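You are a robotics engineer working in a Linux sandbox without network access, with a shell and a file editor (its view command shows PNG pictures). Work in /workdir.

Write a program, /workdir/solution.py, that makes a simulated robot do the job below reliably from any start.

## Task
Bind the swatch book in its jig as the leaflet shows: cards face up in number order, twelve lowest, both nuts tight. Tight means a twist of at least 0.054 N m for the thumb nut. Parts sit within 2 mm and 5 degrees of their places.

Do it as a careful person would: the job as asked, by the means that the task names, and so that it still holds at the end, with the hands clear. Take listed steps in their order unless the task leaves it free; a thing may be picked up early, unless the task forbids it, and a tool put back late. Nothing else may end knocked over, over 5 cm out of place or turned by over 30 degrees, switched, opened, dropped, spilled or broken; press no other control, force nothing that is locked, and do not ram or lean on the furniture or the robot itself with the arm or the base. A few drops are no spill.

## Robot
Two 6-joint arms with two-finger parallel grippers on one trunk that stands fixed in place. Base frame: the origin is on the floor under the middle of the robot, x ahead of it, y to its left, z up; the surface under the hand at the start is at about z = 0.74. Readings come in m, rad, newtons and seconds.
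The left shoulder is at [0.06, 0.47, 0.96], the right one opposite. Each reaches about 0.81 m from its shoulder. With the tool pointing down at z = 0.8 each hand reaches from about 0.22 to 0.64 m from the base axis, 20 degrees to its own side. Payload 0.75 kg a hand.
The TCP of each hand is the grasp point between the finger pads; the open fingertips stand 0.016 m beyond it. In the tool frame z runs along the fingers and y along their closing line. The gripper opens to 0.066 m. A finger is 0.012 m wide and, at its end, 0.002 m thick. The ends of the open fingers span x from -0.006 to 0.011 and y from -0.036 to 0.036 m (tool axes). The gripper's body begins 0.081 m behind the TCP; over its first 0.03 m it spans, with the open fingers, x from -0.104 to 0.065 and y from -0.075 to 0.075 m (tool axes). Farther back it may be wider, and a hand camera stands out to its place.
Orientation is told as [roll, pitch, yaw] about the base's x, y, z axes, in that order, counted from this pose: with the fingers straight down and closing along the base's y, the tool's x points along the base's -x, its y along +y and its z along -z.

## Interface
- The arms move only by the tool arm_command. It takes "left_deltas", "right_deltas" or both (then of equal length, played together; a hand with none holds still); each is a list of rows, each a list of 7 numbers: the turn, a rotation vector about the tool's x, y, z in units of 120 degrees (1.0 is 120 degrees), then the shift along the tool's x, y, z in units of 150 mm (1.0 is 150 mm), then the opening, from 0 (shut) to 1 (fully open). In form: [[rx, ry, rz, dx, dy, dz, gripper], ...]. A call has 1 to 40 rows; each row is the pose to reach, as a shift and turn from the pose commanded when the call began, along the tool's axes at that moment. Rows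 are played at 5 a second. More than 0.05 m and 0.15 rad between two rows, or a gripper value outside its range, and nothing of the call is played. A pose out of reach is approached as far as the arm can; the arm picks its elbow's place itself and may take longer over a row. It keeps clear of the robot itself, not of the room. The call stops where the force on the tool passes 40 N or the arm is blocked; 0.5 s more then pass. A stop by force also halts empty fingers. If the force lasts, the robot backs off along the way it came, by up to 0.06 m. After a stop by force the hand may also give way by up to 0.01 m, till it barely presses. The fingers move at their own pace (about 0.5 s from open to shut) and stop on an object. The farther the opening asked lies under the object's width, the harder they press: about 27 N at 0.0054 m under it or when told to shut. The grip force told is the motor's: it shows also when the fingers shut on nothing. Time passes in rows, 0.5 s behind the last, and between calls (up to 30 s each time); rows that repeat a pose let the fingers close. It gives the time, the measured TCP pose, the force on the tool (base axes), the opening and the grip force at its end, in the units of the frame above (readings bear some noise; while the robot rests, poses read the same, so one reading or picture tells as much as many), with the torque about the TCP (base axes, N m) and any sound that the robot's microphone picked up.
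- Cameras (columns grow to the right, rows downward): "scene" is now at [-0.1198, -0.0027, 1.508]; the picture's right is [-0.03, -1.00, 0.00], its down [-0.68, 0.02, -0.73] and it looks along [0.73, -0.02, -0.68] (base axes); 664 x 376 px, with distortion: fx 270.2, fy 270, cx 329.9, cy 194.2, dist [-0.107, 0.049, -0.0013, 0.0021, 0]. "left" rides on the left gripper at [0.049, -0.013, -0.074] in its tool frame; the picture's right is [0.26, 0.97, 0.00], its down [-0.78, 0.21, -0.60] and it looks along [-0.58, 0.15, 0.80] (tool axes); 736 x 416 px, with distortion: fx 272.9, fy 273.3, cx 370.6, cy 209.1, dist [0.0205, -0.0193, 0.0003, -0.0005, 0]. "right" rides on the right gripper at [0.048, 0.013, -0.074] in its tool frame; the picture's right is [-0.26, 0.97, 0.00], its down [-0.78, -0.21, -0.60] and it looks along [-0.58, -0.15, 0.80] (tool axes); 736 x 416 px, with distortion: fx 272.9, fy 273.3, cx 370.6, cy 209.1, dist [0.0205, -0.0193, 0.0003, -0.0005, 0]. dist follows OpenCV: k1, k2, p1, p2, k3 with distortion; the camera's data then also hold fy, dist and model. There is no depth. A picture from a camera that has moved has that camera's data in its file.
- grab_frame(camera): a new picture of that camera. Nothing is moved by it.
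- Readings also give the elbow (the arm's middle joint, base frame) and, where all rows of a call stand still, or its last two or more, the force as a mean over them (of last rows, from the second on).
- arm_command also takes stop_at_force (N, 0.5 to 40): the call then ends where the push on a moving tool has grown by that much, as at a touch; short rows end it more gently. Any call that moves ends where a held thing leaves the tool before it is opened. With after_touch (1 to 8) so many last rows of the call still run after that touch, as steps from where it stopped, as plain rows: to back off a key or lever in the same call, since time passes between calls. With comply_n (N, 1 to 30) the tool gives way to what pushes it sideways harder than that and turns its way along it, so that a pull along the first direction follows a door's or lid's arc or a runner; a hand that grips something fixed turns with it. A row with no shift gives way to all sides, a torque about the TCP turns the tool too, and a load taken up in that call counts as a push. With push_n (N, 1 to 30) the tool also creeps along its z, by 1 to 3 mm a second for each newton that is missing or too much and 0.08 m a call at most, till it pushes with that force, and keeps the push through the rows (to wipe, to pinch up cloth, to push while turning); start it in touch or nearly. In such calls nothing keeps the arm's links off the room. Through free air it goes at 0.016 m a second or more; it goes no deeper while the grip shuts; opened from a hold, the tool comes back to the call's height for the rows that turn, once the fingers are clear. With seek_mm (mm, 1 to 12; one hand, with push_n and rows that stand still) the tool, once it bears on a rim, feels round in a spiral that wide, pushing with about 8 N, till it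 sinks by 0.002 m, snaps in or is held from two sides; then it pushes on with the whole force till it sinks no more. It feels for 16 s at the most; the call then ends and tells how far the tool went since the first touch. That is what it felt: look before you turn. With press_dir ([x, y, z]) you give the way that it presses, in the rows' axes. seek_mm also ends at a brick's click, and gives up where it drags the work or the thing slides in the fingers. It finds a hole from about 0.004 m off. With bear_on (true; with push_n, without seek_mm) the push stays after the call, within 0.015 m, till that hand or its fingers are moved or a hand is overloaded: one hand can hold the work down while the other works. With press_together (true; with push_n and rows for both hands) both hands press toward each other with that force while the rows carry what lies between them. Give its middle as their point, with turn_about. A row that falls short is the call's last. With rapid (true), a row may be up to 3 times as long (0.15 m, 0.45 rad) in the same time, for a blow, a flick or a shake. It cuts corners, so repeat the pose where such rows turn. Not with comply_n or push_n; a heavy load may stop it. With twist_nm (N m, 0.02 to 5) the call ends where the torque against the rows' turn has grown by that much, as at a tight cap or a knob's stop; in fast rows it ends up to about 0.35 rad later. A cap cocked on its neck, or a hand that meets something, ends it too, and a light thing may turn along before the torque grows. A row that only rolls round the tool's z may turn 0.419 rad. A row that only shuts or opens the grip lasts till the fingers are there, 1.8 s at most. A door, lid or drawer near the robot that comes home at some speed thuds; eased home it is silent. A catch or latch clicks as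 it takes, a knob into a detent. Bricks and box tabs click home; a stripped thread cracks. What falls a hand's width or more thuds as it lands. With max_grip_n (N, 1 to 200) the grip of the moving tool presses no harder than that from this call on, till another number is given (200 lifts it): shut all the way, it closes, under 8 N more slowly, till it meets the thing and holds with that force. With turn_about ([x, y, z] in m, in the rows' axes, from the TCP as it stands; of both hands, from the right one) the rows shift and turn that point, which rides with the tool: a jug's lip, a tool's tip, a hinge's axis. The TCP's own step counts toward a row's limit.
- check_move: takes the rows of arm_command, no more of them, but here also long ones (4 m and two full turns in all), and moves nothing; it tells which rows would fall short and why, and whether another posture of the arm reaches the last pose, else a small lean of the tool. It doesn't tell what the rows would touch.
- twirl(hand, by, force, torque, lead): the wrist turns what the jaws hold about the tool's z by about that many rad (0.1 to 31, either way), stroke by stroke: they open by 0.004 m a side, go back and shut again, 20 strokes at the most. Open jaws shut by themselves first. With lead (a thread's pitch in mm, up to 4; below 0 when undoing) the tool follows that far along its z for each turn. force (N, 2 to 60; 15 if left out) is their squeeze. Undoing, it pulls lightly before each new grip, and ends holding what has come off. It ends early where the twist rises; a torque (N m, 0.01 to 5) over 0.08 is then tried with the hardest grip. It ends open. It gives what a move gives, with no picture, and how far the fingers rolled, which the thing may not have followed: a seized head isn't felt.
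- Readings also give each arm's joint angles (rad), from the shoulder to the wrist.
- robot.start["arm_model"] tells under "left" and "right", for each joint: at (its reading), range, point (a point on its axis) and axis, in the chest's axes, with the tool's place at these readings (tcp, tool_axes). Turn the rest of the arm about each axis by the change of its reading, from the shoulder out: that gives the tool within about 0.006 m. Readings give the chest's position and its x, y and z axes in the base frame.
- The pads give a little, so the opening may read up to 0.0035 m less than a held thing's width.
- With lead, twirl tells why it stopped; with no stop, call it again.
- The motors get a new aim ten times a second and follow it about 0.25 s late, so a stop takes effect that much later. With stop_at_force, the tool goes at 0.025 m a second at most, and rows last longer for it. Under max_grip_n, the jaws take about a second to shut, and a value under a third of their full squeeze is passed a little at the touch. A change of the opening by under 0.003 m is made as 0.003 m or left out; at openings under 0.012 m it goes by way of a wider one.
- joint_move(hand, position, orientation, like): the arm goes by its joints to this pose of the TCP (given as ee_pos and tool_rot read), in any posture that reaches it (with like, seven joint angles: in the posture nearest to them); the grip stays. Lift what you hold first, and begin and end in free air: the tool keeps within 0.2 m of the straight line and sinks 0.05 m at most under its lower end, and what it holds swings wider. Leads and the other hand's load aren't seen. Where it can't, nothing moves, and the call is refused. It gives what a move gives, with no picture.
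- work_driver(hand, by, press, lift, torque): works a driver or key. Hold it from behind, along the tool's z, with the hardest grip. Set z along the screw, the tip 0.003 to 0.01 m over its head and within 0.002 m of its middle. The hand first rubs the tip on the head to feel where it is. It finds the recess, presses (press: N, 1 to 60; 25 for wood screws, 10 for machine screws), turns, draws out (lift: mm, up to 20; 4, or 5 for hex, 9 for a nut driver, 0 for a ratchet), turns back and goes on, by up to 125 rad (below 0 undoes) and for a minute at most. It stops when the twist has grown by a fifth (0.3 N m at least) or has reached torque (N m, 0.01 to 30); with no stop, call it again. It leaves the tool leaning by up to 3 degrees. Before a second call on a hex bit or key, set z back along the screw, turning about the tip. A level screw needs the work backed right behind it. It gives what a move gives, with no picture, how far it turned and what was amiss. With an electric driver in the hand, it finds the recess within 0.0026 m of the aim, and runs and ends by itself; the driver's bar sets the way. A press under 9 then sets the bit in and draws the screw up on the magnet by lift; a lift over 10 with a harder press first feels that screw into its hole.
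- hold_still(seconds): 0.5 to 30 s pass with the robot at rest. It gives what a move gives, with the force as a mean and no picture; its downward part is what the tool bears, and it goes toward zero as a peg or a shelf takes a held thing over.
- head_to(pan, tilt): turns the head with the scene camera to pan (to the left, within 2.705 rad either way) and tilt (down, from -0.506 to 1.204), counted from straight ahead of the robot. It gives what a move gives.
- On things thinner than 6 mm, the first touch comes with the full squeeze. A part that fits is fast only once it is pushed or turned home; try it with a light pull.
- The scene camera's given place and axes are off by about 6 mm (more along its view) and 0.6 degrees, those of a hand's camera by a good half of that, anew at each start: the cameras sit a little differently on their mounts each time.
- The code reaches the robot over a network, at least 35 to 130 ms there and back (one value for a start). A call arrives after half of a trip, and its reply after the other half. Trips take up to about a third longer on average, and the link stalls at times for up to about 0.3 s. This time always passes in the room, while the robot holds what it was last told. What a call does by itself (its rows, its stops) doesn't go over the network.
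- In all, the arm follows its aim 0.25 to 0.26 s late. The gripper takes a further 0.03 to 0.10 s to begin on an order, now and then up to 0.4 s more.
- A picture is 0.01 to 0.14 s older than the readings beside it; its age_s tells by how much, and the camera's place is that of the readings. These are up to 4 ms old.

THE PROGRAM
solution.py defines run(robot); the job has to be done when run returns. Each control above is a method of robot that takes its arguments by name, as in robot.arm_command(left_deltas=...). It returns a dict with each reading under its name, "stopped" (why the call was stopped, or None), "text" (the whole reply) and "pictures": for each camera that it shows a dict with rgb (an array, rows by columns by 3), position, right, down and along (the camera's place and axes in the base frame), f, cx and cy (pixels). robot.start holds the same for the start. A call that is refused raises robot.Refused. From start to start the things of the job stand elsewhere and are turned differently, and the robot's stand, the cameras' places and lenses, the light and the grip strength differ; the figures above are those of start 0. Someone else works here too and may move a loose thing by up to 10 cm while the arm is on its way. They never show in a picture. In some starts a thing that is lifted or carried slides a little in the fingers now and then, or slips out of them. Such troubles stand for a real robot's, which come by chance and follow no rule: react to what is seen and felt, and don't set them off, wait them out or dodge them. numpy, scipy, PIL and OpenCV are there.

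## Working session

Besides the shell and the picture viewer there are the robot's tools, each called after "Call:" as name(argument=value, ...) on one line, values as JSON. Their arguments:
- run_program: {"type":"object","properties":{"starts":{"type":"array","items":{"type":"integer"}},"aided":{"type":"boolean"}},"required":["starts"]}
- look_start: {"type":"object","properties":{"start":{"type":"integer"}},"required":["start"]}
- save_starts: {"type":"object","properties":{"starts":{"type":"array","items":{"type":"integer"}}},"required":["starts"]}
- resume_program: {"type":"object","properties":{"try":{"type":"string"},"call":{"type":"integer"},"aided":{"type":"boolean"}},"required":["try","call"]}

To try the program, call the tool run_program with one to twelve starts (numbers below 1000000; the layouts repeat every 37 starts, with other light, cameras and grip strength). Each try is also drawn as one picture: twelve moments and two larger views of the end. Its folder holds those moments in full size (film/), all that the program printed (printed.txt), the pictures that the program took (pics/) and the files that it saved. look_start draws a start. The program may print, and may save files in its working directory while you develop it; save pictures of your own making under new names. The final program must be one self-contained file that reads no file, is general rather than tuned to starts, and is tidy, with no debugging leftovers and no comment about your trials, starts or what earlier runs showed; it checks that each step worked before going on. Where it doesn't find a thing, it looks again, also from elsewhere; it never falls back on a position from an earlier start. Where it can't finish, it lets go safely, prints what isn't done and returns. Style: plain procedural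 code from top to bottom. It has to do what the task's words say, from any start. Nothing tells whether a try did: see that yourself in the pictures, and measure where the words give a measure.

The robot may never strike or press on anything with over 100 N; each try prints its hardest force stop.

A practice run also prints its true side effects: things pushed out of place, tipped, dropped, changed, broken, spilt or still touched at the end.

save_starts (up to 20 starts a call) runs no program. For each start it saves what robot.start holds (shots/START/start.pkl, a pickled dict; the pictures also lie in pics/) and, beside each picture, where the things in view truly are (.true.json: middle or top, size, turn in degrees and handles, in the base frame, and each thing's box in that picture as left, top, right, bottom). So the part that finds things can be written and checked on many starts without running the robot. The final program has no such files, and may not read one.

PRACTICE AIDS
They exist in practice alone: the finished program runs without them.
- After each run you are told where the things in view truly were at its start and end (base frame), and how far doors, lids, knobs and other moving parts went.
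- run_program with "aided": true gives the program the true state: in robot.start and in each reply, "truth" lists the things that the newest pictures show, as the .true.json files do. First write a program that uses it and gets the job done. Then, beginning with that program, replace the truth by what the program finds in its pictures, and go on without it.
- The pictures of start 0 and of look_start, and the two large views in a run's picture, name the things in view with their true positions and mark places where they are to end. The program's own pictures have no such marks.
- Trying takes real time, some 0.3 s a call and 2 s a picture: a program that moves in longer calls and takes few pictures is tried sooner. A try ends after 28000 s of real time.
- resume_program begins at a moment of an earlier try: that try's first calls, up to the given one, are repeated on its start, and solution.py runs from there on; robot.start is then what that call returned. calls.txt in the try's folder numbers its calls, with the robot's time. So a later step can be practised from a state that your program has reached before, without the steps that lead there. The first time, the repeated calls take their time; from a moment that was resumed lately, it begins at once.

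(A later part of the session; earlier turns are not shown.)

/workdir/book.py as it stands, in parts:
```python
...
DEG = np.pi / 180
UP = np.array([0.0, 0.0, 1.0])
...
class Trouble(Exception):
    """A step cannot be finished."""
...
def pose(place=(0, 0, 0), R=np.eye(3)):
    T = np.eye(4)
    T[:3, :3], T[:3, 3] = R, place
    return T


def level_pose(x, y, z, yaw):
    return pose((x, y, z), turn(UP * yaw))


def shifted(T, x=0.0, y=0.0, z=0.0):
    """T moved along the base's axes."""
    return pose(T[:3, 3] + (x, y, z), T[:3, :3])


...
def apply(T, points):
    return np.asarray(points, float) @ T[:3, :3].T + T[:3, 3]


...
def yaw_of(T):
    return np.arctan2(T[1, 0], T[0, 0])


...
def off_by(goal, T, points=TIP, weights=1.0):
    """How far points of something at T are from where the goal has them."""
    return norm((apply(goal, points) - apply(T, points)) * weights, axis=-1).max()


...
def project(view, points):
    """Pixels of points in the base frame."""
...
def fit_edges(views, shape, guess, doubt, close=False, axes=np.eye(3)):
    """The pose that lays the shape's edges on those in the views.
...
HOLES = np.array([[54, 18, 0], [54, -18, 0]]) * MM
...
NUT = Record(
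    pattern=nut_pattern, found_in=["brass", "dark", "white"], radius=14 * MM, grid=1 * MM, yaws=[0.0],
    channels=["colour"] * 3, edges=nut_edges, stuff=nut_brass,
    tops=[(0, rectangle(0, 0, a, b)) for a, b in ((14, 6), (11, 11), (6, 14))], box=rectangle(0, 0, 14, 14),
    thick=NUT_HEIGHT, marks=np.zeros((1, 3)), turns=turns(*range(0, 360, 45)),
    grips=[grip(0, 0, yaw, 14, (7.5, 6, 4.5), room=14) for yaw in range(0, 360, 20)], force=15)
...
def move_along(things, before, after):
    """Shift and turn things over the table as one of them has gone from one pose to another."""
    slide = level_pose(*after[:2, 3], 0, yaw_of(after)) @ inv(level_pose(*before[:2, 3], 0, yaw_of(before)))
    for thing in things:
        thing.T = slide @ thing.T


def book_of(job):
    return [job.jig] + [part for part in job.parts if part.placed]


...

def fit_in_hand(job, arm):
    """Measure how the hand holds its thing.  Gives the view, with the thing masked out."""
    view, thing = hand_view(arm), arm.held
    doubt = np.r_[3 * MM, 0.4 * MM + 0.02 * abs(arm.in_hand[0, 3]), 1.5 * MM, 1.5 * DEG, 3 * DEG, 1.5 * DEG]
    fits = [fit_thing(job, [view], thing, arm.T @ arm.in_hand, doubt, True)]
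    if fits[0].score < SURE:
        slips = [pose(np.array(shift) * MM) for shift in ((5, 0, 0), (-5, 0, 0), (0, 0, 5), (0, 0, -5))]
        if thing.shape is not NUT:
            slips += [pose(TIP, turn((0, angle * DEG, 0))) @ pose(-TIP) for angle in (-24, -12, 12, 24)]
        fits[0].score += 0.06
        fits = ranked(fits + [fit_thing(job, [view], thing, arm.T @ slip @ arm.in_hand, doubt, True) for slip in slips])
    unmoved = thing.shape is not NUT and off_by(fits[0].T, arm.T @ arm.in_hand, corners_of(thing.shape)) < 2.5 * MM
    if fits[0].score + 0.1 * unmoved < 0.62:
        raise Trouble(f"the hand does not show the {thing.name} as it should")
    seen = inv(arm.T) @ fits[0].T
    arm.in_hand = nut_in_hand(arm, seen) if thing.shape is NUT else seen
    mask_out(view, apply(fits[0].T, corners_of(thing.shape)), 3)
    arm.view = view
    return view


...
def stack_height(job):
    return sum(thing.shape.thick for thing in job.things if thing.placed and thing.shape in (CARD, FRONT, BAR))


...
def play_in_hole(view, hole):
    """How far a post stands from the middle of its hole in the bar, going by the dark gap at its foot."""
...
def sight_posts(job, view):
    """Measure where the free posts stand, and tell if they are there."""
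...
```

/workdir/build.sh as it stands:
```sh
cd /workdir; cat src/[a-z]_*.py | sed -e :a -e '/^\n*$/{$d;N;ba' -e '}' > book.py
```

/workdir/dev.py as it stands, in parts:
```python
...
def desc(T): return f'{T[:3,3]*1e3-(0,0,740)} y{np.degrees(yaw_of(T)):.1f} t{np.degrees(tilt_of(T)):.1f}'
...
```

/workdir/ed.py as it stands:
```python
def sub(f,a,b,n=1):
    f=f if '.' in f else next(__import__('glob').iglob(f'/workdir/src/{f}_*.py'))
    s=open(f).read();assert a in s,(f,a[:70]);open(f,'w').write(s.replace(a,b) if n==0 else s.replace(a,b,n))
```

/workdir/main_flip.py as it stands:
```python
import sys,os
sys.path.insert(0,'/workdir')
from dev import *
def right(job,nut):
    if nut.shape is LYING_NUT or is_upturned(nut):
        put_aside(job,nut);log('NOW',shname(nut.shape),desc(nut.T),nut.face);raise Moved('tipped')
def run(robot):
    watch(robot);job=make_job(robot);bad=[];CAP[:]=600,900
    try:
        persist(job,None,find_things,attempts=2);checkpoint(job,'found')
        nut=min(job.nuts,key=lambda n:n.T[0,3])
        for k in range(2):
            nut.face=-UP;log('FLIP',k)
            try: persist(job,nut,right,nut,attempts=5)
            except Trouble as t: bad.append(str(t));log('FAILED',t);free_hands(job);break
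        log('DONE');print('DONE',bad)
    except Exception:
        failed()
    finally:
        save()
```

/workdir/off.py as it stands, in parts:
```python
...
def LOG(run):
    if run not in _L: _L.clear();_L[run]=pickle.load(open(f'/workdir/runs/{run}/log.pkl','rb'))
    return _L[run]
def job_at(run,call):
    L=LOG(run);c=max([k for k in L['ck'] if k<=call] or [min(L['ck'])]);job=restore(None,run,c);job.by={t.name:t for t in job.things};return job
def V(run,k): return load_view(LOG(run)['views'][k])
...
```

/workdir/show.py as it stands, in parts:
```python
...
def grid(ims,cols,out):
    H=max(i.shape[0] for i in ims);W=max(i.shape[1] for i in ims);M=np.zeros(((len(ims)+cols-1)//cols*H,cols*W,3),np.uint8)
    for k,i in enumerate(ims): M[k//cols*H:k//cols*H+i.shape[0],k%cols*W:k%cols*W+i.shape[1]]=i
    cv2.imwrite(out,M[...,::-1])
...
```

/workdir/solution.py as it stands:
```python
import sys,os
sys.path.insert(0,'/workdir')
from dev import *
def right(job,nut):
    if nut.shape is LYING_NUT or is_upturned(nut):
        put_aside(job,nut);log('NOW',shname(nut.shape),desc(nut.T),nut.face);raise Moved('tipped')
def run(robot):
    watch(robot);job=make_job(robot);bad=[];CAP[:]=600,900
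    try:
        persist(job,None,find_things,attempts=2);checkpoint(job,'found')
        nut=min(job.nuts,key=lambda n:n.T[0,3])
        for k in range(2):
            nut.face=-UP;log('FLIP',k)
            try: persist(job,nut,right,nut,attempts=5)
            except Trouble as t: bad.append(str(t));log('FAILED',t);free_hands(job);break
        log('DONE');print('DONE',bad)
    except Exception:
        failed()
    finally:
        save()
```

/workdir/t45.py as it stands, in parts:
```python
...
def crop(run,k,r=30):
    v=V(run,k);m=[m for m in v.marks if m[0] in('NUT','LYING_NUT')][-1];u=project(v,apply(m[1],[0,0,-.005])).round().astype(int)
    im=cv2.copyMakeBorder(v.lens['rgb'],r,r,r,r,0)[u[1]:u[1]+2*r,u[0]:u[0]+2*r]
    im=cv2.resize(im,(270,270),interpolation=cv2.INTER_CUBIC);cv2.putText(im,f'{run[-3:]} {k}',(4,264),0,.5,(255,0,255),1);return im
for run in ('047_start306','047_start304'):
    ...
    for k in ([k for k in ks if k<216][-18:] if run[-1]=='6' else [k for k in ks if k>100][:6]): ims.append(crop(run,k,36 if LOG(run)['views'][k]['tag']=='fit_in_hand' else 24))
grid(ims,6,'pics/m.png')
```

```bash
cd /workdir; cat > e31.py <<'EOF'
from ed import sub
sub('i','''    fit = max(fits, key=lambda fit: fit.support * min(1.0, fit.seen / 0.6) - off_by(fit.T, before, posts) / 0.1)
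    if fit.support < 0.65 or fit.seen < 0.55:
        return False
    move_along(book_of(job), before, fit.T)
    job.back.T = level_pose(*fit.T[:3, 3], yaw_of(fit.T))
    if job.bar.placed:
        job.back.T[:3, 3] += play_in_hole(view, apply(fit.T, posts[0] + UP * stack_height(job)))
    return True
''','''    fit = max(fits, key=merit)
    if fit.support < 0.75:
        swings = [level_pose(*HOLES.mean(0), yaw * DEG) @ pose(-HOLES.mean(0)) for yaw in (0, 3, -3)]
        fit = max([fit] + [fit_edges([view], shape, fit.T @ swing, doubt, True) for swing in swings], key=merit)
    if fit.support < 0.65 or fit.seen < 0.55:
        return False
    seen = level_pose(*fit.T[:3, 3], yaw_of(fit.T))
    if job.bar.placed:
        seen = shifted(seen, *play_in_hole(view, apply(fit.T, posts[0] + UP * stack_height(job))))
    move_along(book_of(job), before, seen)
    job.back.T = seen
    return True
''')
sub('i','''    """Measure where the free posts stand, and tell if they are there."""
''','''    """Measure where the free posts stand, and tell if they are there."""
    def merit(fit):
        return fit.support * min(1.0, fit.seen / 0.6) - off_by(fit.T, before, posts) / 0.1

''')
sub('i','''        raise Trouble("the book is not where it was")
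    return np.mean(steps, 0)''','''        raise Trouble("the book is not where it was")
    move_along([part for part in book_of(job)[1:] if part is not cover], job.back.T, cover.T)
    return np.mean(steps, 0)''')
EOF
python e31.py && sh build.sh && awk 'length>124' src/*.py
cat > t48.py <<'EOF'
from off import *
run='047_start306'
for call,ks in ((1258,(272,273,274,275)),(1344,(303,304,305,306)),(1408,(316,317,318,319))):
  for k in ks:
    job=job_at(run,call);v=V(run,k);st,T=[m for m in v.marks if not isinstance(m[0],str)][-1]
    job.back.T=T;VIEWS.append(dict(marks=[]));r=sight_posts(job,v);print(k,r,desc(job.back.T),end=' | ')
    job.back.T=level_pose(.449,.016,T[2,3],94.7*DEG);r=sight_posts(job,v);print(r,desc(job.back.T))
EOF
python t48.py
```

```text
272 True [447.89  16.4   30.45] y95.1 t0.0 | True [447.91  16.4   30.45] y95.1 t0.0
273 True [447.45  16.45  30.44] y94.8 t0.0 | True [447.36  16.44  30.44] y94.7 t0.0
274 True [446.8   16.01  30.44] y93.6 t0.0 | True [447.73  16.51  30.44] y94.6 t0.0
275 True [446.54  15.88  30.44] y93.6 t0.0 | True [446.37  15.88  30.45] y93.7 t0.0
303 True [447.5   15.75  30.45] y94.1 t0.0 | True [447.64  15.77  30.45] y94.2 t0.0
304 True [447.21  15.97  30.44] y93.8 t0.0 | True [447.15  15.96  30.44] y93.7 t0.0
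305 True [447.29  16.01  30.44] y93.9 t0.0 | True [447.16  15.97  30.44] y93.7 t0.0
306 True [445.54  15.48  30.45] y92.5 t0.0 | True [445.58  15.48  30.45] y92.5 t0.0
316 True [447.75  15.47  30.45] y93.8 t0.0 | True [448.19  15.76  30.45] y94.3 t0.0
317 True [446.36  14.84  30.44] y92.4 t0.0 | True [447.29  15.28  30.45] y93.6 t0.0
318 True [446.27  14.81  30.44] y92.3 t0.0 | True [447.37  15.29  30.45] y93.4 t0.0
319 False [449.1   23.82  30.45] y95.7 t0.0 | True [446.84  15.42  30.44] y92.4 t0.0
```

Call:
run_program(starts=[304,305,306,307])

```text
start 304: the program ran to its end; ended at 411 s after 226 calls; force stops 0; side effects: none; picture: runs/048_start304/film.png
truly, at the start (base frame, m): binding jig middle [0.435, -0.14, 0.757], turned -90.0 degrees; back cover middle [0.508, -0.574, 0.779], turned 77.0 degrees; lemon yellow swatch card middle [0.474, 0.08, 0.755], turned -85.0 degrees; ochre swatch card middle [0.379, -0.353, 0.755], turned -94.0 degrees; orange swatch card middle [0.297, 0.215, 0.755], turned -85.0 degrees; scarlet swatch card middle [0.555, 0.087, 0.755], turned -85.0 degrees; rose swatch card middle [0.449, -0.509, 0.755], turned -94.0 degrees; violet swatch card middle [0.379, 0.222, 0.755], turned -85.0 degrees; ultramarine swatch card middle [0.367, -0.503, 0.755], turned -94.0 degrees; turquoise swatch card middle [0.46, 0.229, 0.755], turned -85.0 degrees; sap green swatch card middle [0.31, 0.065, 0.755], turned -85.0 degrees; burnt sienna swatch card middle [0.46, -0.36, 0.755], turned -94.0 degrees; slate grey swatch card middle [0.542, 0.236, 0.755], turned -85.0 degrees; lamp black swatch card middle [0.392, 0.073, 0.755], turned -85.0 degrees; front cover middle [0.542, -0.366, 0.755], turned -94.0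 degrees; spine bar middle [0.317, -0.074, 0.742], turned 158.0 degrees
truly, at the end (base frame, m): binding jig middle [0.435, -0.14, 0.757], turned -90.0 degrees; back cover middle [0.509, -0.575, 0.779], turned 76.0 degrees; lemon yellow swatch card middle [0.474, 0.08, 0.755], turned -85.0 degrees; ochre swatch card middle [0.379, -0.355, 0.755], turned -94.0 degrees; orange swatch card middle [0.297, 0.215, 0.755], turned -85.0 degrees; scarlet swatch card middle [0.555, 0.087, 0.755], turned -85.0 degrees; rose swatch card middle [0.449, -0.511, 0.755], turned -94.0 degrees; violet swatch card middle [0.379, 0.222, 0.755], turned -85.0 degrees; ultramarine swatch card middle [0.368, -0.505, 0.755], turned -94.0 degrees; turquoise swatch card middle [0.46, 0.229, 0.755], turned -85.0 degrees; sap green swatch card middle [0.31, 0.065, 0.755], turned -85.0 degrees; burnt sienna swatch card middle [0.46, -0.361, 0.755], turned -94.0 degrees; slate grey swatch card middle [0.542, 0.236, 0.755], turned -85.0 degrees; lamp black swatch card middle [0.392, 0.073, 0.755], turned -85.0 degrees; front cover middle [0.542, -0.367, 0.755], turned -94.0 degrees; spine bar middle [0.317, -0.074, 0.742], turned 158.0 degrees
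the second nut is not where it was; trying again
DONE []

start 305: the program ran to its end; ended at 585 s after 310 calls; force stops 0; side effects: none; picture: runs/048_start305/film.png
truly, at the start (base frame, m): binding jig middle [0.435, 0.01, 0.757], turned -90.0 degrees; back cover middle [0.623, -0.347, 0.77], turned 179.0 degrees; lemon yellow swatch card middle [0.469, 0.213, 0.755], turned -93.0 degrees; ochre swatch card middle [0.368, -0.182, 0.755], turned -89.0 degrees; orange swatch card middle [0.314, 0.372, 0.755], turned -93.0 degrees; scarlet swatch card middle [0.551, 0.208, 0.755], turned -93.0 degrees; rose swatch card middle [0.452, -0.331, 0.755], turned -89.0 degrees; violet swatch card middle [0.396, 0.367, 0.755], turned -93.0 degrees; ultramarine swatch card middle [0.369, -0.331, 0.755], turned -89.0 degrees; turquoise swatch card middle [0.478, 0.362, 0.755], turned -93.0 degrees; sap green swatch card middle [0.306, 0.222, 0.755], turned -93.0 degrees; burnt sienna swatch card middle [0.45, -0.181, 0.755], turned -89.0 degrees; slate grey swatch card middle [0.56, 0.358, 0.755], turned -93.0 degrees; lamp black swatch card middle [0.388, 0.217, 0.755], turned -93.0 degrees; front cover middle [0.532, -0.18, 0.755], turned -89.0 degrees; spine bar middle [0.392, -0.424, 0.746], turned -146.0 degrees
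truly, at the end (base frame, m): binding jig middle [0.435, 0.01, 0.757], turned -90.0 degrees; back cover middle [0.623, -0.346, 0.77], turned 178.0 degrees; lemon yellow swatch card middle [0.469, 0.213, 0.755], turned -93.0 degrees; ochre swatch card middle [0.369, -0.18, 0.755], turned -90.0 degrees; orange swatch card middle [0.314, 0.372, 0.755], turned -93.0 degrees; scarlet swatch card middle [0.551, 0.208, 0.755], turned -93.0 degrees; rose swatch card middle [0.452, -0.329, 0.755], turned -90.0 degrees; violet swatch card middle [0.396, 0.367, 0.755], turned -93.0 degrees; ultramarine swatch card middle [0.369, -0.328, 0.755], turned -90.0 degrees; turquoise swatch card middle [0.478, 0.362, 0.755], turned -93.0 degrees; sap green swatch card middle [0.306, 0.222, 0.755], turned -93.0 degrees; burnt sienna swatch card middle [0.451, -0.179, 0.755], turned -90.0 degrees; slate grey swatch card middle [0.56, 0.358, 0.755], turned -93.0 degrees; lamp black swatch card middle [0.388, 0.217, 0.755], turned -93.0 degrees; front cover middle [0.533, -0.179, 0.755], turned -90.0 degrees; spine bar middle [0.392, -0.424, 0.746], turned -146.0 degrees
the first nut has shifted too far in the fingers; trying again
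DONE []

start 306: the program ran to its end; ended at 601 s after 340 calls; force stops 0; side effects: none; picture: runs/048_start306/film.png
truly, at the start (base frame, m): binding jig middle [0.535, 0.01, 0.757], turned -90.0 degrees; back cover middle [0.738, -0.319, 0.767], turned 70.0 degrees; lemon yellow swatch card middle [0.55, 0.203, 0.755], turned -88.0 degrees; ochre swatch card middle [0.488, -0.175, 0.755], turned -91.0 degrees; orange swatch card middle [0.382, 0.348, 0.755], turned -88.0 degrees; scarlet swatch card middle [0.632, 0.205, 0.755], turned -88.0 degrees; rose swatch card middle [0.568, -0.326, 0.755], turned -91.0 degrees; violet swatch card middle [0.463, 0.35, 0.755], turned -88.0 degrees; ultramarine swatch card middle [0.486, -0.325, 0.755], turned -91.0 degrees; turquoise swatch card middle [0.545, 0.353, 0.755], turned -88.0 degrees; sap green swatch card middle [0.386, 0.198, 0.755], turned -88.0 degrees; burnt sienna swatch card middle [0.57, -0.176, 0.755], turned -91.0 degrees; slate grey swatch card middle [0.627, 0.355, 0.755], turned -88.0 degrees; lamp black swatch card middle [0.468, 0.2, 0.755], turned -88.0 degrees; front cover middle [0.652, -0.177, 0.755], turned -91.0 degrees; spine bar middle [0.36, -0.247, 0.747], turned -39.0 degrees
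truly, at the end (base frame, m): binding jig middle [0.535, 0.01, 0.757], turned -90.0 degrees; back cover middle [0.738, -0.319, 0.767], turned 70.0 degrees; lemon yellow swatch card middle [0.55, 0.203, 0.755], turned -88.0 degrees; ochre swatch card middle [0.489, -0.173, 0.755], turned -91.0 degrees; orange swatch card middle [0.382, 0.348, 0.755], turned -88.0 degrees; scarlet swatch card middle [0.632, 0.205, 0.755], turned -88.0 degrees; rose swatch card middle [0.569, -0.324, 0.755], turned -91.0 degrees; violet swatch card middle [0.463, 0.35, 0.755], turned -88.0 degrees; ultramarine swatch card middle [0.487, -0.323, 0.755], turned -91.0 degrees; turquoise swatch card middle [0.545, 0.353, 0.755], turned -88.0 degrees; sap green swatch card middle [0.386, 0.198, 0.755], turned -88.0 degrees; burnt sienna swatch card middle [0.571, -0.174, 0.755], turned -91.0 degrees; slate grey swatch card middle [0.627, 0.355, 0.755], turned -88.0 degrees; lamp black swatch card middle [0.468, 0.2, 0.755], turned -88.0 degrees; front cover middle [0.653, -0.176, 0.755], turned -91.0 degrees; spine bar middle [0.359, -0.245, 0.747], turned -37.0 degrees
the hand does not show the second nut as it should; trying again
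DONE []

start 307: the program ran to its end; ended at 390 s after 229 calls; force stops 0; side effects: none; picture: runs/048_start307/film.png
truly, at the start (base frame, m): binding jig middle [0.485, 0.06, 0.757], turned -90.0 degrees; back cover middle [0.676, -0.259, 0.767], turned -81.0 degrees; lemon yellow swatch card middle [0.487, 0.262, 0.755], turned -90.0 degrees; ochre swatch card middle [0.416, -0.142, 0.755], turned -91.0 degrees; orange swatch card middle [0.323, 0.412, 0.755], turned -90.0 degrees; scarlet swatch card middle [0.569, 0.262, 0.755], turned -90.0 degrees; rose swatch card middle [0.495, -0.293, 0.755], turned -91.0 degrees; violet swatch card middle [0.405, 0.412, 0.755], turned -90.0 degrees; ultramarine swatch card middle [0.413, -0.292, 0.755], turned -91.0 degrees; turquoise swatch card middle [0.487, 0.412, 0.755], turned -90.0 degrees; sap green swatch card middle [0.323, 0.262, 0.755], turned -90.0 degrees; burnt sienna swatch card middle [0.498, -0.143, 0.755], turned -91.0 degrees; slate grey swatch card middle [0.569, 0.412, 0.755], turned -90.0 degrees; lamp black swatch card middle [0.405, 0.262, 0.755], turned -90.0 degrees; front cover middle [0.58, -0.145, 0.755], turned -91.0 degrees; spine bar middle [0.331, -0.252, 0.748], turned -28.0 degrees
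truly, at the end (base frame, m): binding jig middle [0.485, 0.06, 0.757], turned -90.0 degrees; back cover middle [0.676, -0.259, 0.767], turned -81.0 degrees; lemon yellow swatch card middle [0.487, 0.262, 0.755], turned -90.0 degrees; ochre swatch card middle [0.42, -0.136, 0.755], turned -92.0 degrees; orange swatch card middle [0.323, 0.412, 0.755], turned -90.0 degrees; scarlet swatch card middle [0.569, 0.262, 0.755], turned -90.0 degrees; rose swatch card middle [0.497, -0.289, 0.755], turned -92.0 degrees; violet swatch card middle [0.405, 0.412, 0.755], turned -90.0 degrees; ultramarine swatch card middle [0.416, -0.286, 0.755], turned -92.0 degrees; turquoise swatch card middle [0.487, 0.412, 0.755], turned -90.0 degrees; sap green swatch card middle [0.323, 0.262, 0.755], turned -90.0 degrees; burnt sienna swatch card middle [0.502, -0.139, 0.755], turned -92.0 degrees; slate grey swatch card middle [0.569, 0.412, 0.755], turned -90.0 degrees; lamp black swatch card middle [0.405, 0.262, 0.755], turned -90.0 degrees; front cover middle [0.585, -0.142, 0.755], turned -92.0 degrees; spine bar middle [0.346, -0.196, 0.748], turned -29.0 degrees
the right arm falls short; trying again
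DONE []
```

```bash
cd /workdir; for s in 304 305 306 307; do echo == $s; sed -n '/CHECKPOINT found/,$p' runs/048_start$s/log.txt | grep -v "settle\|lower\|slow\|CHECKPOINT\|BOARD" | cut -c1-140; done
```

```text
== 304
[117 217s r184 v55] FLIP 0
[117 217s r184 v55] TAKE second nut right cost2.6 lean35 at [-0.82  0.   -5.23] w14 o28
[120 224s r188 v56] sight second nut True s0.93/0.93/1.00 [ 252.16 -531.32   16.38] y0.0 t0.0 d [-0.46  0.5   0.01]  
[129 234s r198 v57] inhand s0.98/0.98/0.55 d [0.07 0.06 0.  ] [-0.    0.05 -0.  ] open 13.9 F14.5
[131 238s r203 v58] inhand s0.98/0.98/0.55 d [ 0.07 -0.01  0.  ] [0.04 0.25 0.03] open 13.9 F14.8
[140 252s r216 v60] close second nut 0.91 s0.92/0.87/1.00 LYING [ 326.43 -292.21   22.  ] y0.8 t0.0 
[140 252s r216 v60] NOW LYING_NUT [ 326.43 -292.21   22.  ] y0.8 t0.0 [ 0.97  0.   -0.26]
[140 252s r216 v60] TAKE second nut right cost0.9 lean10 at [  0.     0.   -11.68] w14 o28
[143 258s r221 v61] sight second nut True s0.74/0.67/1.00 LYING [ 325.27 -292.16   21.95] y0.6 t0.0 d [-1.17  0.04 -0.05]  
[152 269s r230 v62] inhand s1.00/1.00/0.24 LYING d [-0.68 -0.01  0.11] [0.   0.02 0.9 ] open 13.9 F13.4
[154 274s r237 v63] inhand s0.93/0.93/0.24 LYING d [-0.03  0.03  0.15] [-0.03  0.25  0.04] open 13.9 F13.1
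[164 291s r253 v65] close second nut 0.72 s0.89/0.89/1.00 [ 285.91 -287.77   16.02] y-0.0 t0.0 
[164 291s r253 v65] NOW NUT [ 285.91 -287.77   16.02] y-0.0 t0.0 [ 0.   -0.64  0.77]
[164 291s r253 v65] FLIP 1
[164 291s r253 v65] TAKE second nut right cost3.4 lean35 at [ 0.82  0.   -6.38] w14 o28
[167 299s r258 v66] sight second nut False s0.33/0.39/1.00 [ 285.91 -287.77   16.02] y-0.0 t0.0 d [0. 0. 0.]  
[167 299s r258 v66] TROUBLE the second nut is not where it was; trying again
[174 319s r270 v68] close jig 0.91 s0.96/0.96/0.89 [ 434.99 -140.27   17.45] y89.9 t0.3 
[181 331s r279 v71] close second nut 0.84 s0.94/0.94/1.00 [ 286.03 -287.66   16.1 ] y0.9 t0.0 
[181 331s r279 v71] TAKE second nut right cost3.4 lean35 at [ 0.82  0.   -6.38] w14 o28
[184 338s r284 v72] sight second nut True s0.72/0.69/1.00 [ 284.68 -287.83   16.01] y0.9 t0.0 d [-1.35 -0.17 -0.09]  
[193 349s r294 v73] inhand s1.00/1.00/0.46 d [-0.31 -0.01  0.  ] [-0.05  0.1   0.  ] open 13.9 F12.6
[195 354s r300 v74] inhand s0.92/0.92/0.46 d [-0.01  0.02  0.  ] [-0.15  1.87  0.11] open 13.9 F12.8
[205 372s r315 v76] close second nut 0.98 s0.98/0.92/1.00 LYING [ 325.62 -295.03   22.46] y132.8 t0.1 
[205 372s r315 v76] NOW LYING_NUT [ 325.62 -295.03   22.46] y132.8 t0.1 [ 0.69 -0.67 -0.26]
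[205 372s r315 v76] TAKE second nut right cost1.1 lean10 at [  0.     0.   -11.68] w14 o28
[208 380s r320 v77] sight second nut True s0.90/0.85/1.00 LYING [ 325.45 -294.42   22.49] y136.7 t0.1 d [-0.17  0.61  0.03]  
[214 388s r325 v78] inhand s1.00/1.00/0.26 LYING d [ 0.26 -0.    0.33] [-0.    0.03  3.5 ] open 13.9 F15.7
[216 392s r330 v79] inhand s0.85/0.85/0.24 LYING d [-1.12  0.03  0.26] [-0.05 12.92  0.03] open 13.9 F15.5
[226 411s r344 v81] close second nut 1.00 s1.00/1.00/1.00 [ 281.92 -291.7    16.55] y-0.0 t0.0 
[226 411s r344 v81] NOW NUT [ 281.92 -291.7    16.55] y-0.0 t0.0 [-0.04 -0.64  0.76]
[226 411s r344 v81] DONE
== 305
[190 372s r307 v89] FLIP 0
[190 372s r307 v89] TAKE first nut right cost2.8 lean35 at [-0.82  0.   -6.38] w14 o28
[193 380s r311 v90] sight first nut True s0.88/0.88/1.00 [311.33  51.14   9.81] y0.0 t0.2 d [-0.53 -0.2  -0.22]  
[201 389s r318 v91] inhand s0.91/0.91/0.43 d [-0.91  0.03  0.  ] [-0.01  0.1   0.  ] open 14.3 F12.5
[203 396s r325 v92] inhand s0.95/0.95/0.43 d [-0.04  0.    0.  ] [ 0.   0.5 -0. ] open 14.3 F12.6
[212 414s r341 v94] close first nut 0.92 s0.92/0.87/1.00 LYING [ 314.96 -126.53   20.5 ] y142.0 t0.0 
[212 414s r341 v94] NOW LYING_NUT [ 314.96 -126.53   20.5 ] y142.0 t0.0 [ 0.68 -0.69 -0.26]
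[212 414s r341 v94] TAKE first nut right cost1.0 lean15 at [  0.     0.   -11.28] w14 o28
[215 422s r346 v95] sight first nut True s1.04/0.98/1.00 LYING [ 314.42 -126.07   20.54] y136.4 t0.0 d [-0.54  0.46  0.04]  
[222 432s r353 v96] inhand s0.92/0.92/0.22 LYING d [-1.21  0.01 -0.35] [-0.   -0.01  0.75] open 14.0 F12.9
[224 436s r358 v97] inhand s1.00/1.00/0.22 LYING d [ 0.03  0.03 -0.07] [-0.05 -0.08  0.06] open 14.0 F13.5
[236 453s r373 v99] close first nut 0.81 s0.92/0.92/1.00 [ 311.32 -283.84   15.94] y-0.4 t0.0 
[236 453s r373 v99] NOW NUT [ 311.32 -283.84   15.94] y-0.4 t0.0 [ 0.49 -0.42  0.77]
[236 453s r373 v99] FLIP 1
[236 453s r374 v99] TAKE first nut right cost2.7 lean35 at [-0.82  0.   -5.23] w14 o28
[239 459s r377 v100] sight first nut True s0.94/0.94/1.00 [ 311.67 -283.73   15.94] y-0.4 t0.1 d [ 0.35  0.12 -0.  ]  
[246 468s r384 v101] inhand s0.99/0.99/0.53 d [ 0.19 -0.01  0.  ] [-0.    0.08 -0.  ] open 14.3 F12.9
[248 472s r388 v102] inhand s0.89/0.89/0.53 d [-0.1  0.   0. ] [ 0.01 -0.1   0.01] open 14.3 F12.6
[258 488s r402 v104] close first nut 0.91 s0.94/0.88/1.00 LYING [ 314.96 -244.16   20.79] y0.4 t0.0 
[258 488s r402 v104] NOW LYING_NUT [ 314.96 -244.16   20.79] y0.4 t0.0 [ 0.97 -0.01 -0.26]
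[258 488s r402 v104] TAKE first nut right cost1.1 lean20 at [  0.     0.   -10.89] w14 o28
[261 495s r406 v105] sight first nut True s0.88/0.83/1.00 LYING [ 315.01 -244.49   20.82] y0.5 t0.0 d [ 0.04 -0.33  0.03]  
[268 504s r413 v106] inhand s0.86/0.86/0.26 LYING d [-0.61  0.    0.04] [-0.04 11.99  0.07] open 14.0 F12.5
[270 509s r419 v107] inhand s0.86/0.86/0.26 LYING d [-0.04  0.02  0.07] [-0.04 -0.01  0.08] open 14.0 F12.7
[270 509s r419 v107] TROUBLE the first nut has shifted too far in the fingers; trying again
[281 533s r438 v109] close jig 1.00 s1.00/1.00/0.74 [437.36   9.24  17.74] y90.0 t0.4 
[288 546s r449 v112] close first nut 0.92 s0.92/0.87/1.00 LYING [ 315.19 -240.68   19.49] y0.7 t0.0 
[288 546s r449 v112] TAKE first nut right cost1.1 lean20 at [  0.     0.   -10.89] w14 o28
[291 553s r453 v113] sight first nut True s0.92/0.87/1.00 LYING [ 314.56 -241.11   19.55] y1.2 t0.0 d [-0.63 -0.43  0.06]  
[298 562s r460 v114] inhand s0.88/0.88/0.30 LYING d [-1.64 -0.    4.79] [ 0.   -0.01 -1.9 ] open 14.0 F12.7
[300 567s r467 v115] inhand s1.00/1.00/0.28 LYING d [ 1.04  0.02 -4.62] [-0.1   0.14  0.21] open 14.0 F12.9
[310 585s r483 v117] close first nut 0.97 s0.97/0.97/1.00 [ 312.11 -290.71   16.52] y-0.0 t0.0 
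[310 585s r483 v117] NOW NUT [ 312.11 -290.71   16.52] y-0.0 t0.0 [0.02 0.64 0.76]
[310 585s r483 v117] DONE
== 306
[190 358s r293 v89] FLIP 0
[190 358s r294 v89] TAKE second nut right cost3.1 lean35 at [-0.82  0.   -6.38] w14 o28
[193 364s r297 v90] sight second nut True s0.75/0.88/1.00 [ 349.55 -334.17   15.58] y-0.1 t22.2 d [-4.27  0.6   5.14]  
[193 364s r300 v90] TAKE second nut right cost0.5 lean15 at [-0.74 -0.62 -6.02] w14 o28
[195 371s r304 v91] sight second nut True s0.82/0.93/1.00 [ 352.22 -334.95   15.46] y-0.2 t22.2 d [ 2.67 -0.79 -0.13]  
[204 382s r310 v92] inhand s0.80/0.80/0.42 d [0.6  0.96 0.  ] [ 0.07 -0.39  0.02] open 14.3 F15.1
[206 384s r313 v93] inhand s0.89/0.83/0.42 d [-0.02 -0.    0.  ] [ 0.01 -0.01  0.  ] open 14.3 F14.7
[213 391s r321 v94] sight second nut True s0.97/0.97/1.00 [ 385.25 -288.12   15.83] y-0.5 t0.0 d [ 1.81  0.36 -0.17]  
[213 391s r321 v94] NOW NUT [ 385.25 -288.12   15.83] y-0.5 t0.0 [-0.38  0.02 -0.93]
[213 391s r321 v94] TAKE second nut right cost3.4 lean40 at [-0.77  0.   -6.12] w14 o28
[216 397s r325 v95] sight second nut True s0.91/0.91/1.00 [ 384.96 -288.31   15.78] y-0.5 t0.0 d [-0.3  -0.19 -0.05]  
[224 406s r334 v96] inhand s0.94/0.94/0.30 d [-0.49  0.08  0.  ] [-0.02  0.02  0.  ] open 14.1 F12.8
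[226 411s r339 v97] inhand s0.92/0.92/0.34 d [1.04 0.09 0.  ] [-0.03  0.24  0.02] open 14.0 F13.9
[236 426s r353 v99] close second nut 0.96 s0.96/0.90/1.00 LYING [ 382.17 -334.49   21.06] y44.7 t0.0 
[236 426s r353 v99] NOW LYING_NUT [ 382.17 -334.49   21.06] y44.7 t0.0 [-0.72 -0.68  0.12]
[236 426s r354 v99] TAKE second nut right cost2.2 lean10 at [  0.     0.   -11.68] w14 o28
[240 438s r361 v100] sight second nut True s0.79/0.78/0.88 LYING [ 384.92 -336.22   21.  ] y135.6 t0.0 d [ 2.75 -1.73 -0.06]  
[240 438s r361 v100] TAKE second nut right cost0.6 lean10 at [  0.     0.   -11.68] w14 o28
[242 444s r365 v101] sight second nut True s0.86/0.81/1.00 LYING [ 384.2  -334.49   20.97] y141.1 t0.0 d [-0.72  1.74 -0.04]  
[250 455s r375 v102] inhand s0.06/0.00/0.00 LYING d [0. 0. 0.] [0. 0. 0.] open 9.9 F17.1
[250 455s r375 v102] TROUBLE the hand does not show the second nut as it should; trying again
[261 474s r394 v104] close jig 0.99 s0.99/0.99/0.81 [530.06  14.81  18.2 ] y90.3 t0.2 
[268 487s r404 v107] close second nut 0.99 s0.99/0.93/1.00 LYING [ 383.72 -332.34   20.51] y51.8 t0.0 
[268 487s r405 v107] TAKE second nut right cost2.0 lean10 at [  0.     0.   -11.68] w14 o28
[271 498s r410 v108] sight second nut True s1.00/0.94/1.00 LYING [ 383.43 -332.31   20.55] y50.7 t0.0 d [-0.3   0.03  0.04]  
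[278 507s r417 v109] inhand s1.00/1.00/0.16 LYING d [0.2  0.   0.22] [-0.    0.02  0.32] open 14.0 F13.8
[280 512s r422 v110] inhand s1.00/1.00/0.16 LYING d [-0.04 -0.    0.13] [-0.    0.28 -0.  ] open 14.0 F13.5
[291 529s r437 v112] close second nut 0.77 s0.92/0.92/1.00 [ 381.96 -280.54   15.84] y-0.5 t0.0 
[291 529s r437 v112] NOW NUT [ 381.96 -280.54   15.84] y-0.5 t0.0 [ 0.16 -0.29  0.94]
[291 529s r437 v112] FLIP 1
[291 529s r437 v112] TAKE second nut right cost2.6 lean35 at [-0.82  0.   -5.23] w14 o28
[294 535s r441 v113] sight second nut True s0.99/0.99/0.99 [ 381.47 -280.82   15.87] y-0.5 t0.1 d [-0.49 -0.29  0.03]  
[305 546s r449 v114] inhand s1.00/1.00/0.42 d [-0.7  -0.17  0.  ] [ 0.01 -0.    0.  ] open 13.9 F15.1
[307 551s r454 v115] inhand s0.99/0.99/0.44 d [-0.25 -0.21  0.  ] [0.01 0.   0.  ] open 14.0 F14.9
[317 565s r467 v117] close second nut 0.94 s0.94/0.88/1.00 LYING [ 382.66 -327.62   20.84] y178.3 t0.0 
[317 565s r467 v117] NOW LYING_NUT [ 382.66 -327.62   20.84] y178.3 t0.0 [ 0.97 -0.01 -0.26]
[317 565s r468 v117] TAKE second nut right cost0.6 lean10 at [  0.     0.   -11.68] w14 o28
[320 571s r471 v118] sight second nut True s1.02/0.96/1.00 LYING [ 382.81 -327.76   20.85] y178.8 t0.1 d [ 0.15 -0.14  0.  ]  
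[328 581s r478 v119] inhand s1.00/1.00/0.16 LYING d [-0.04  0.01  0.13] [-0.    0.01  1.72] open 14.0 F13.6
[330 585s r483 v120] inhand s0.78/0.77/0.14 LYING d [ 1.04 -0.03  0.08] [ 0.05  0.11 -0.11] open 14.0 F14.0
[340 601s r497 v122] close second nut 0.99 s0.99/0.99/1.00 [ 381.91 -282.84   15.58] y0.0 t0.0 
[340 601s r497 v122] NOW NUT [ 381.91 -282.84   15.58] y0.0 t0.0 [ 0.45 -0.46  0.77]
[340 601s r497 v122] DONE
== 307
[95 168s r144 v44] FLIP 0
[95 168s r144 v44] TAKE second nut right cost2.9 lean35 at [-0.82  0.   -6.38] w14 o28
[97 173s r148 v45] sight second nut True s0.87/0.84/1.00 [341.21 -69.71  15.8 ] y0.0 t0.1 d [ 0.58 -0.07 -0.14]  
[106 185s r157 v46] inhand s0.93/0.93/0.40 d [-0.93 -0.07  0.  ] [ 0.01 -0.02 -0.  ] open 14.2 F13.5
[108 192s r164 v47] inhand s0.92/0.92/0.40 d [-0.   -0.01  0.  ] [-0.13  1.06  0.1 ] open 14.2 F13.7
[118 210s r181 v49] close second nut 0.90 s0.90/0.85/1.00 LYING [ 352.03 -294.5    21.82] y134.6 t0.0 
[118 210s r181 v49] NOW LYING_NUT [ 352.03 -294.5    21.82] y134.6 t0.0 [ 0.68 -0.68 -0.26]
[118 210s r181 v49] TAKE second nut right cost0.7 lean10 at [  0.     0.   -11.68] w14 o28
[121 218s r186 v50] sight second nut True s0.88/0.83/1.00 LYING [ 350.72 -293.89   21.82] y131.9 t0.0 d [-1.31  0.61  0.  ]  
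[129 228s r194 v51] inhand s1.00/1.00/0.20 LYING d [-0.45  0.01  0.2 ] [-0.01  0.03  1.11] open 13.9 F14.2
[131 232s r199 v52] inhand s1.00/1.00/0.20 LYING d [-0.05  0.02  0.23] [-0.06  0.3   0.11] open 13.9 F15.0
[142 249s r216 v54] close second nut 0.00 s0.82/0.82/1.00 [ 0.31 -0.3   0.76] 
[146 258s r222 v56] close second nut 0.97 s0.97/0.97/1.00 [ 312.67 -300.82   15.6 ] y-0.0 t0.0 
[146 258s r222 v56] NOW NUT [ 312.67 -300.82   15.6 ] y-0.0 t0.0 [ 0.49 -0.42  0.77]
[146 258s r222 v56] FLIP 1
[146 258s r222 v56] TAKE second nut right cost2.6 lean35 at [-0.82  0.   -5.23] w14 o28
[148 263s r226 v57] sight second nut True s0.93/0.93/1.00 [ 312.33 -301.15   15.61] y-0.0 t0.0 d [-0.34 -0.32  0.01]  
[155 271s r233 v58] inhand s0.95/0.95/0.46 d [-0.12 -0.1   0.  ] [0.   0.01 0.  ] open 14.2 F14.3
[157 275s r238 v59] inhand s0.87/0.87/0.46 d [-0.42  0.07  0.  ] [0.   0.29 0.  ] open 14.2 F14.4
[166 289s r251 v61] close second nut 0.88 s0.88/0.83/1.00 LYING [ 354.29 -290.51   21.67] y-0.4 t0.0 
[166 289s r251 v61] NOW LYING_NUT [ 354.29 -290.51   21.67] y-0.4 t0.0 [ 0.97  0.   -0.26]
[166 289s r251 v61] TAKE second nut right cost0.6 lean10 at [  0.     0.   -11.68] w14 o28
[169 295s r255 v62] sight second nut True s0.90/0.85/1.00 LYING [ 353.81 -290.92   21.68] y0.3 t0.0 d [-0.48 -0.42  0.01]  
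[178 306s r262 v63] inhand s0.91/0.91/0.20 LYING d [ 0.19 -0.    0.25] [-0.    0.02  3.64] open 13.9 F14.9
[180 310s r267 v64] inhand s1.00/1.00/0.18 LYING d [-1.54  0.02  0.46] [-0.02 12.76 -0.05] open 13.9 F14.7
[184 316s r272 v64] ADRIFT right creep _ [ 307.52 -296.63   24.05] y140.2 t58.6 t: 315.8 left_ee_pos: [0.301, 0.4699, 0.9621] left_tool_rot:
[184 316s r272 v64] TROUBLE the right arm falls short; trying again
[195 337s r290 v66] close jig 1.00 s1.00/1.00/0.81 [485.14  57.08  17.72] y89.8 t0.3 
[204 352s r300 v69] close second nut 0.87 s0.87/0.82/1.00 LYING [ 349.37 -284.94   21.14] y-3.2 t0.0 
[204 352s r300 v69] TAKE second nut right cost0.9 lean15 at [  0.     0.   -11.28] w14 o28
[207 358s r303 v70] sight second nut True s0.98/0.92/1.00 LYING [ 349.33 -285.23   21.13] y0.6 t0.0 d [-0.05 -0.29 -0.01]  
[217 370s r311 v71] inhand s0.91/0.91/0.20 LYING d [0.45 0.   0.15] [-0.    0.    5.13] open 13.9 F14.8
[219 374s r316 v72] inhand s0.91/0.91/0.20 LYING d [-0.06 -0.04 -0.25] [ 0.08 -0.13 -0.12] open 13.9 F14.2
[229 390s r331 v74] close second nut 0.98 s0.98/0.98/1.00 [ 309.53 -294.68   16.14] y-0.0 t0.0 
[229 390s r331 v74] NOW NUT [ 309.53 -294.68   16.14] y-0.0 t0.0 [ 0.42 -0.49  0.77]
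[229 390s r331 v74] DONE
```

```bash
cd /workdir; cat > t49.py <<'EOF'
from off import *
ims=[]
def crop(run,k,r=30):
    v=V(run,k);m=[m for m in v.marks if m[0] in('NUT','LYING_NUT')][-1];u=project(v,apply(m[1],[0,0,-.005])).round().astype(int)
    im=cv2.copyMakeBorder(v.lens['rgb'],r,r,r,r,0)[u[1]:u[1]+2*r,u[0]:u[0]+2*r]
    im=cv2.resize(im,(220,220),interpolation=cv2.INTER_CUBIC);cv2.putText(im,f'{run[-3:]} {k}',(4,214),0,.5,(255,0,255),1);return im
for s,ks in ((304,(56,57,60,72,73,81)),(305,(90,91,94,100,101,117)),(306,(95,96,99,113,114,122)),(307,(45,46,49,57,58,74))):
    run=f'048_start{s}'
    for k in ks: ims.append(crop(run,k,36 if LOG(run)['views'][k]['tag']=='fit_in_hand' else 22))
grid(ims,6,'pics/m.png')
EOF
python t49.py
```

```text
(no output)
```

View /workdir/pics/m.png

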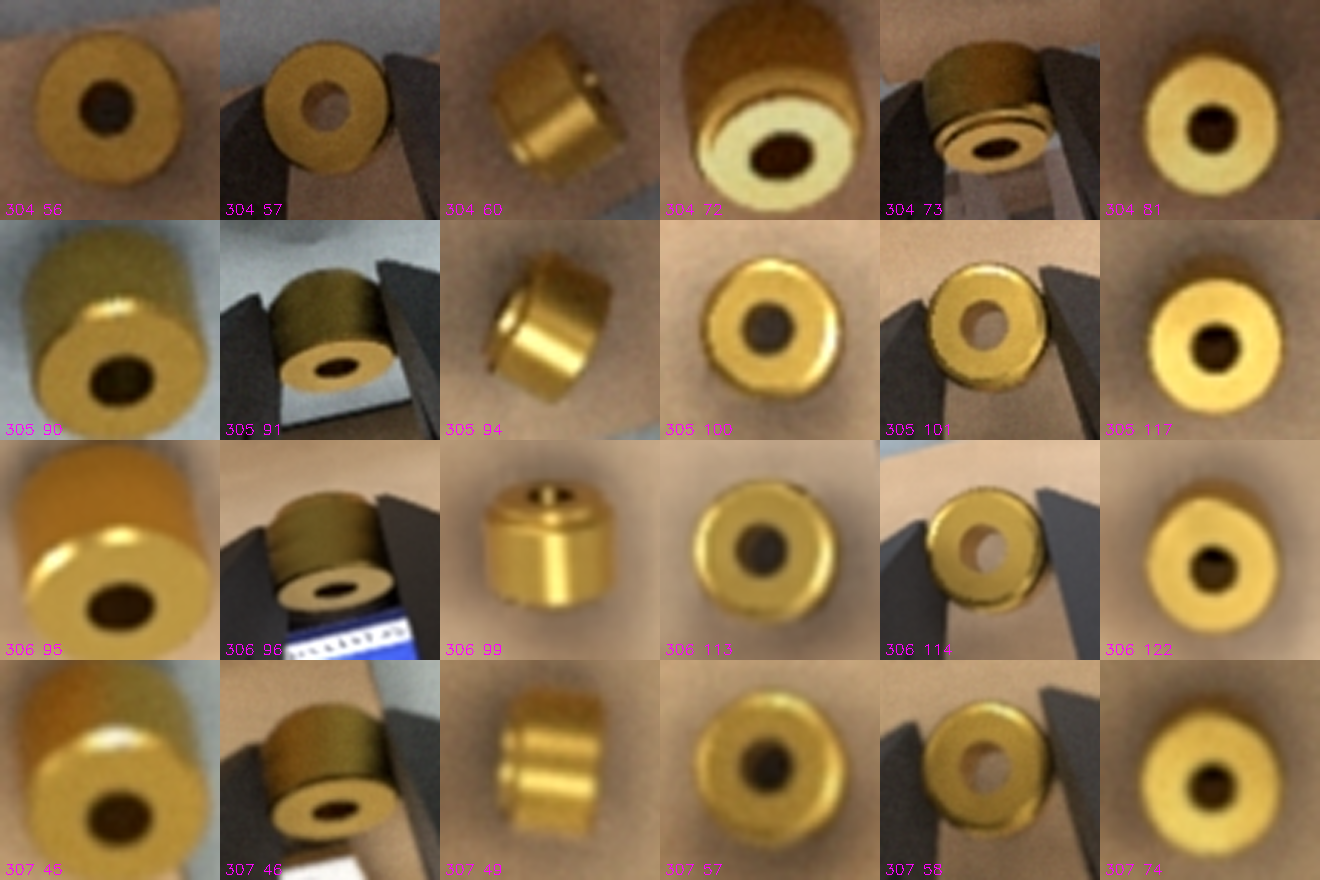

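```bash
cd /workdir; cat > e32.py <<'EOF'
from ed import sub
sub('h','''        if thing.shape is not NUT:
            slips +=''','''        if thing not in job.nuts:
            slips +=''')
sub('h','unmoved = thing.shape is not NUT and','unmoved = thing not in job.nuts and')
EOF
python e32.py && sh build.sh && awk 'length>124' src/*.py; cp book.py solution.py; cp book.py final_v2.py; rm -rf src_v8; cp -r src src_v8
python - <<'EOF'
import ast,builtins,re
s=open('/workdir/solution.py').read();t=ast.parse(s)
top={n.name for n in t.body if isinstance(n,(ast.FunctionDef,ast.ClassDef))}|{x.id for n in t.body if isinstance(n,ast.Assign) for g in n.targets for x in ast.walk(g) if isinstance(x,ast.Name)}
print('unused',[n for n in top if len(re.findall(r'\b'+n+r'\b',s))<2])
stored={x.id for x in ast.walk(t) if isinstance(x,ast.Name) and isinstance(x.ctx,ast.Store)}|{a.arg for x in ast.walk(t) if isinstance(x,ast.arguments) for a in x.args+x.kwonlyargs+[y for y in (x.vararg,x.kwarg) if y]}|{x.name for x in ast.walk(t) if isinstance(x,(ast.FunctionDef,ast.ExceptHandler))}
imp={a.asname or a.name for x in ast.walk(t) if isinstance(x,(ast.Import,ast.ImportFrom)) for a in x.names}
print('undefined',{x.id for x in ast.walk(t) if isinstance(x,ast.Name)}-top-stored-imp-set(dir(builtins)))
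print('open(' in s, s.count('print('), len(s.splitlines()))
EOF
```

```text
unused ['run']
undefined set()
False 15 2258
```

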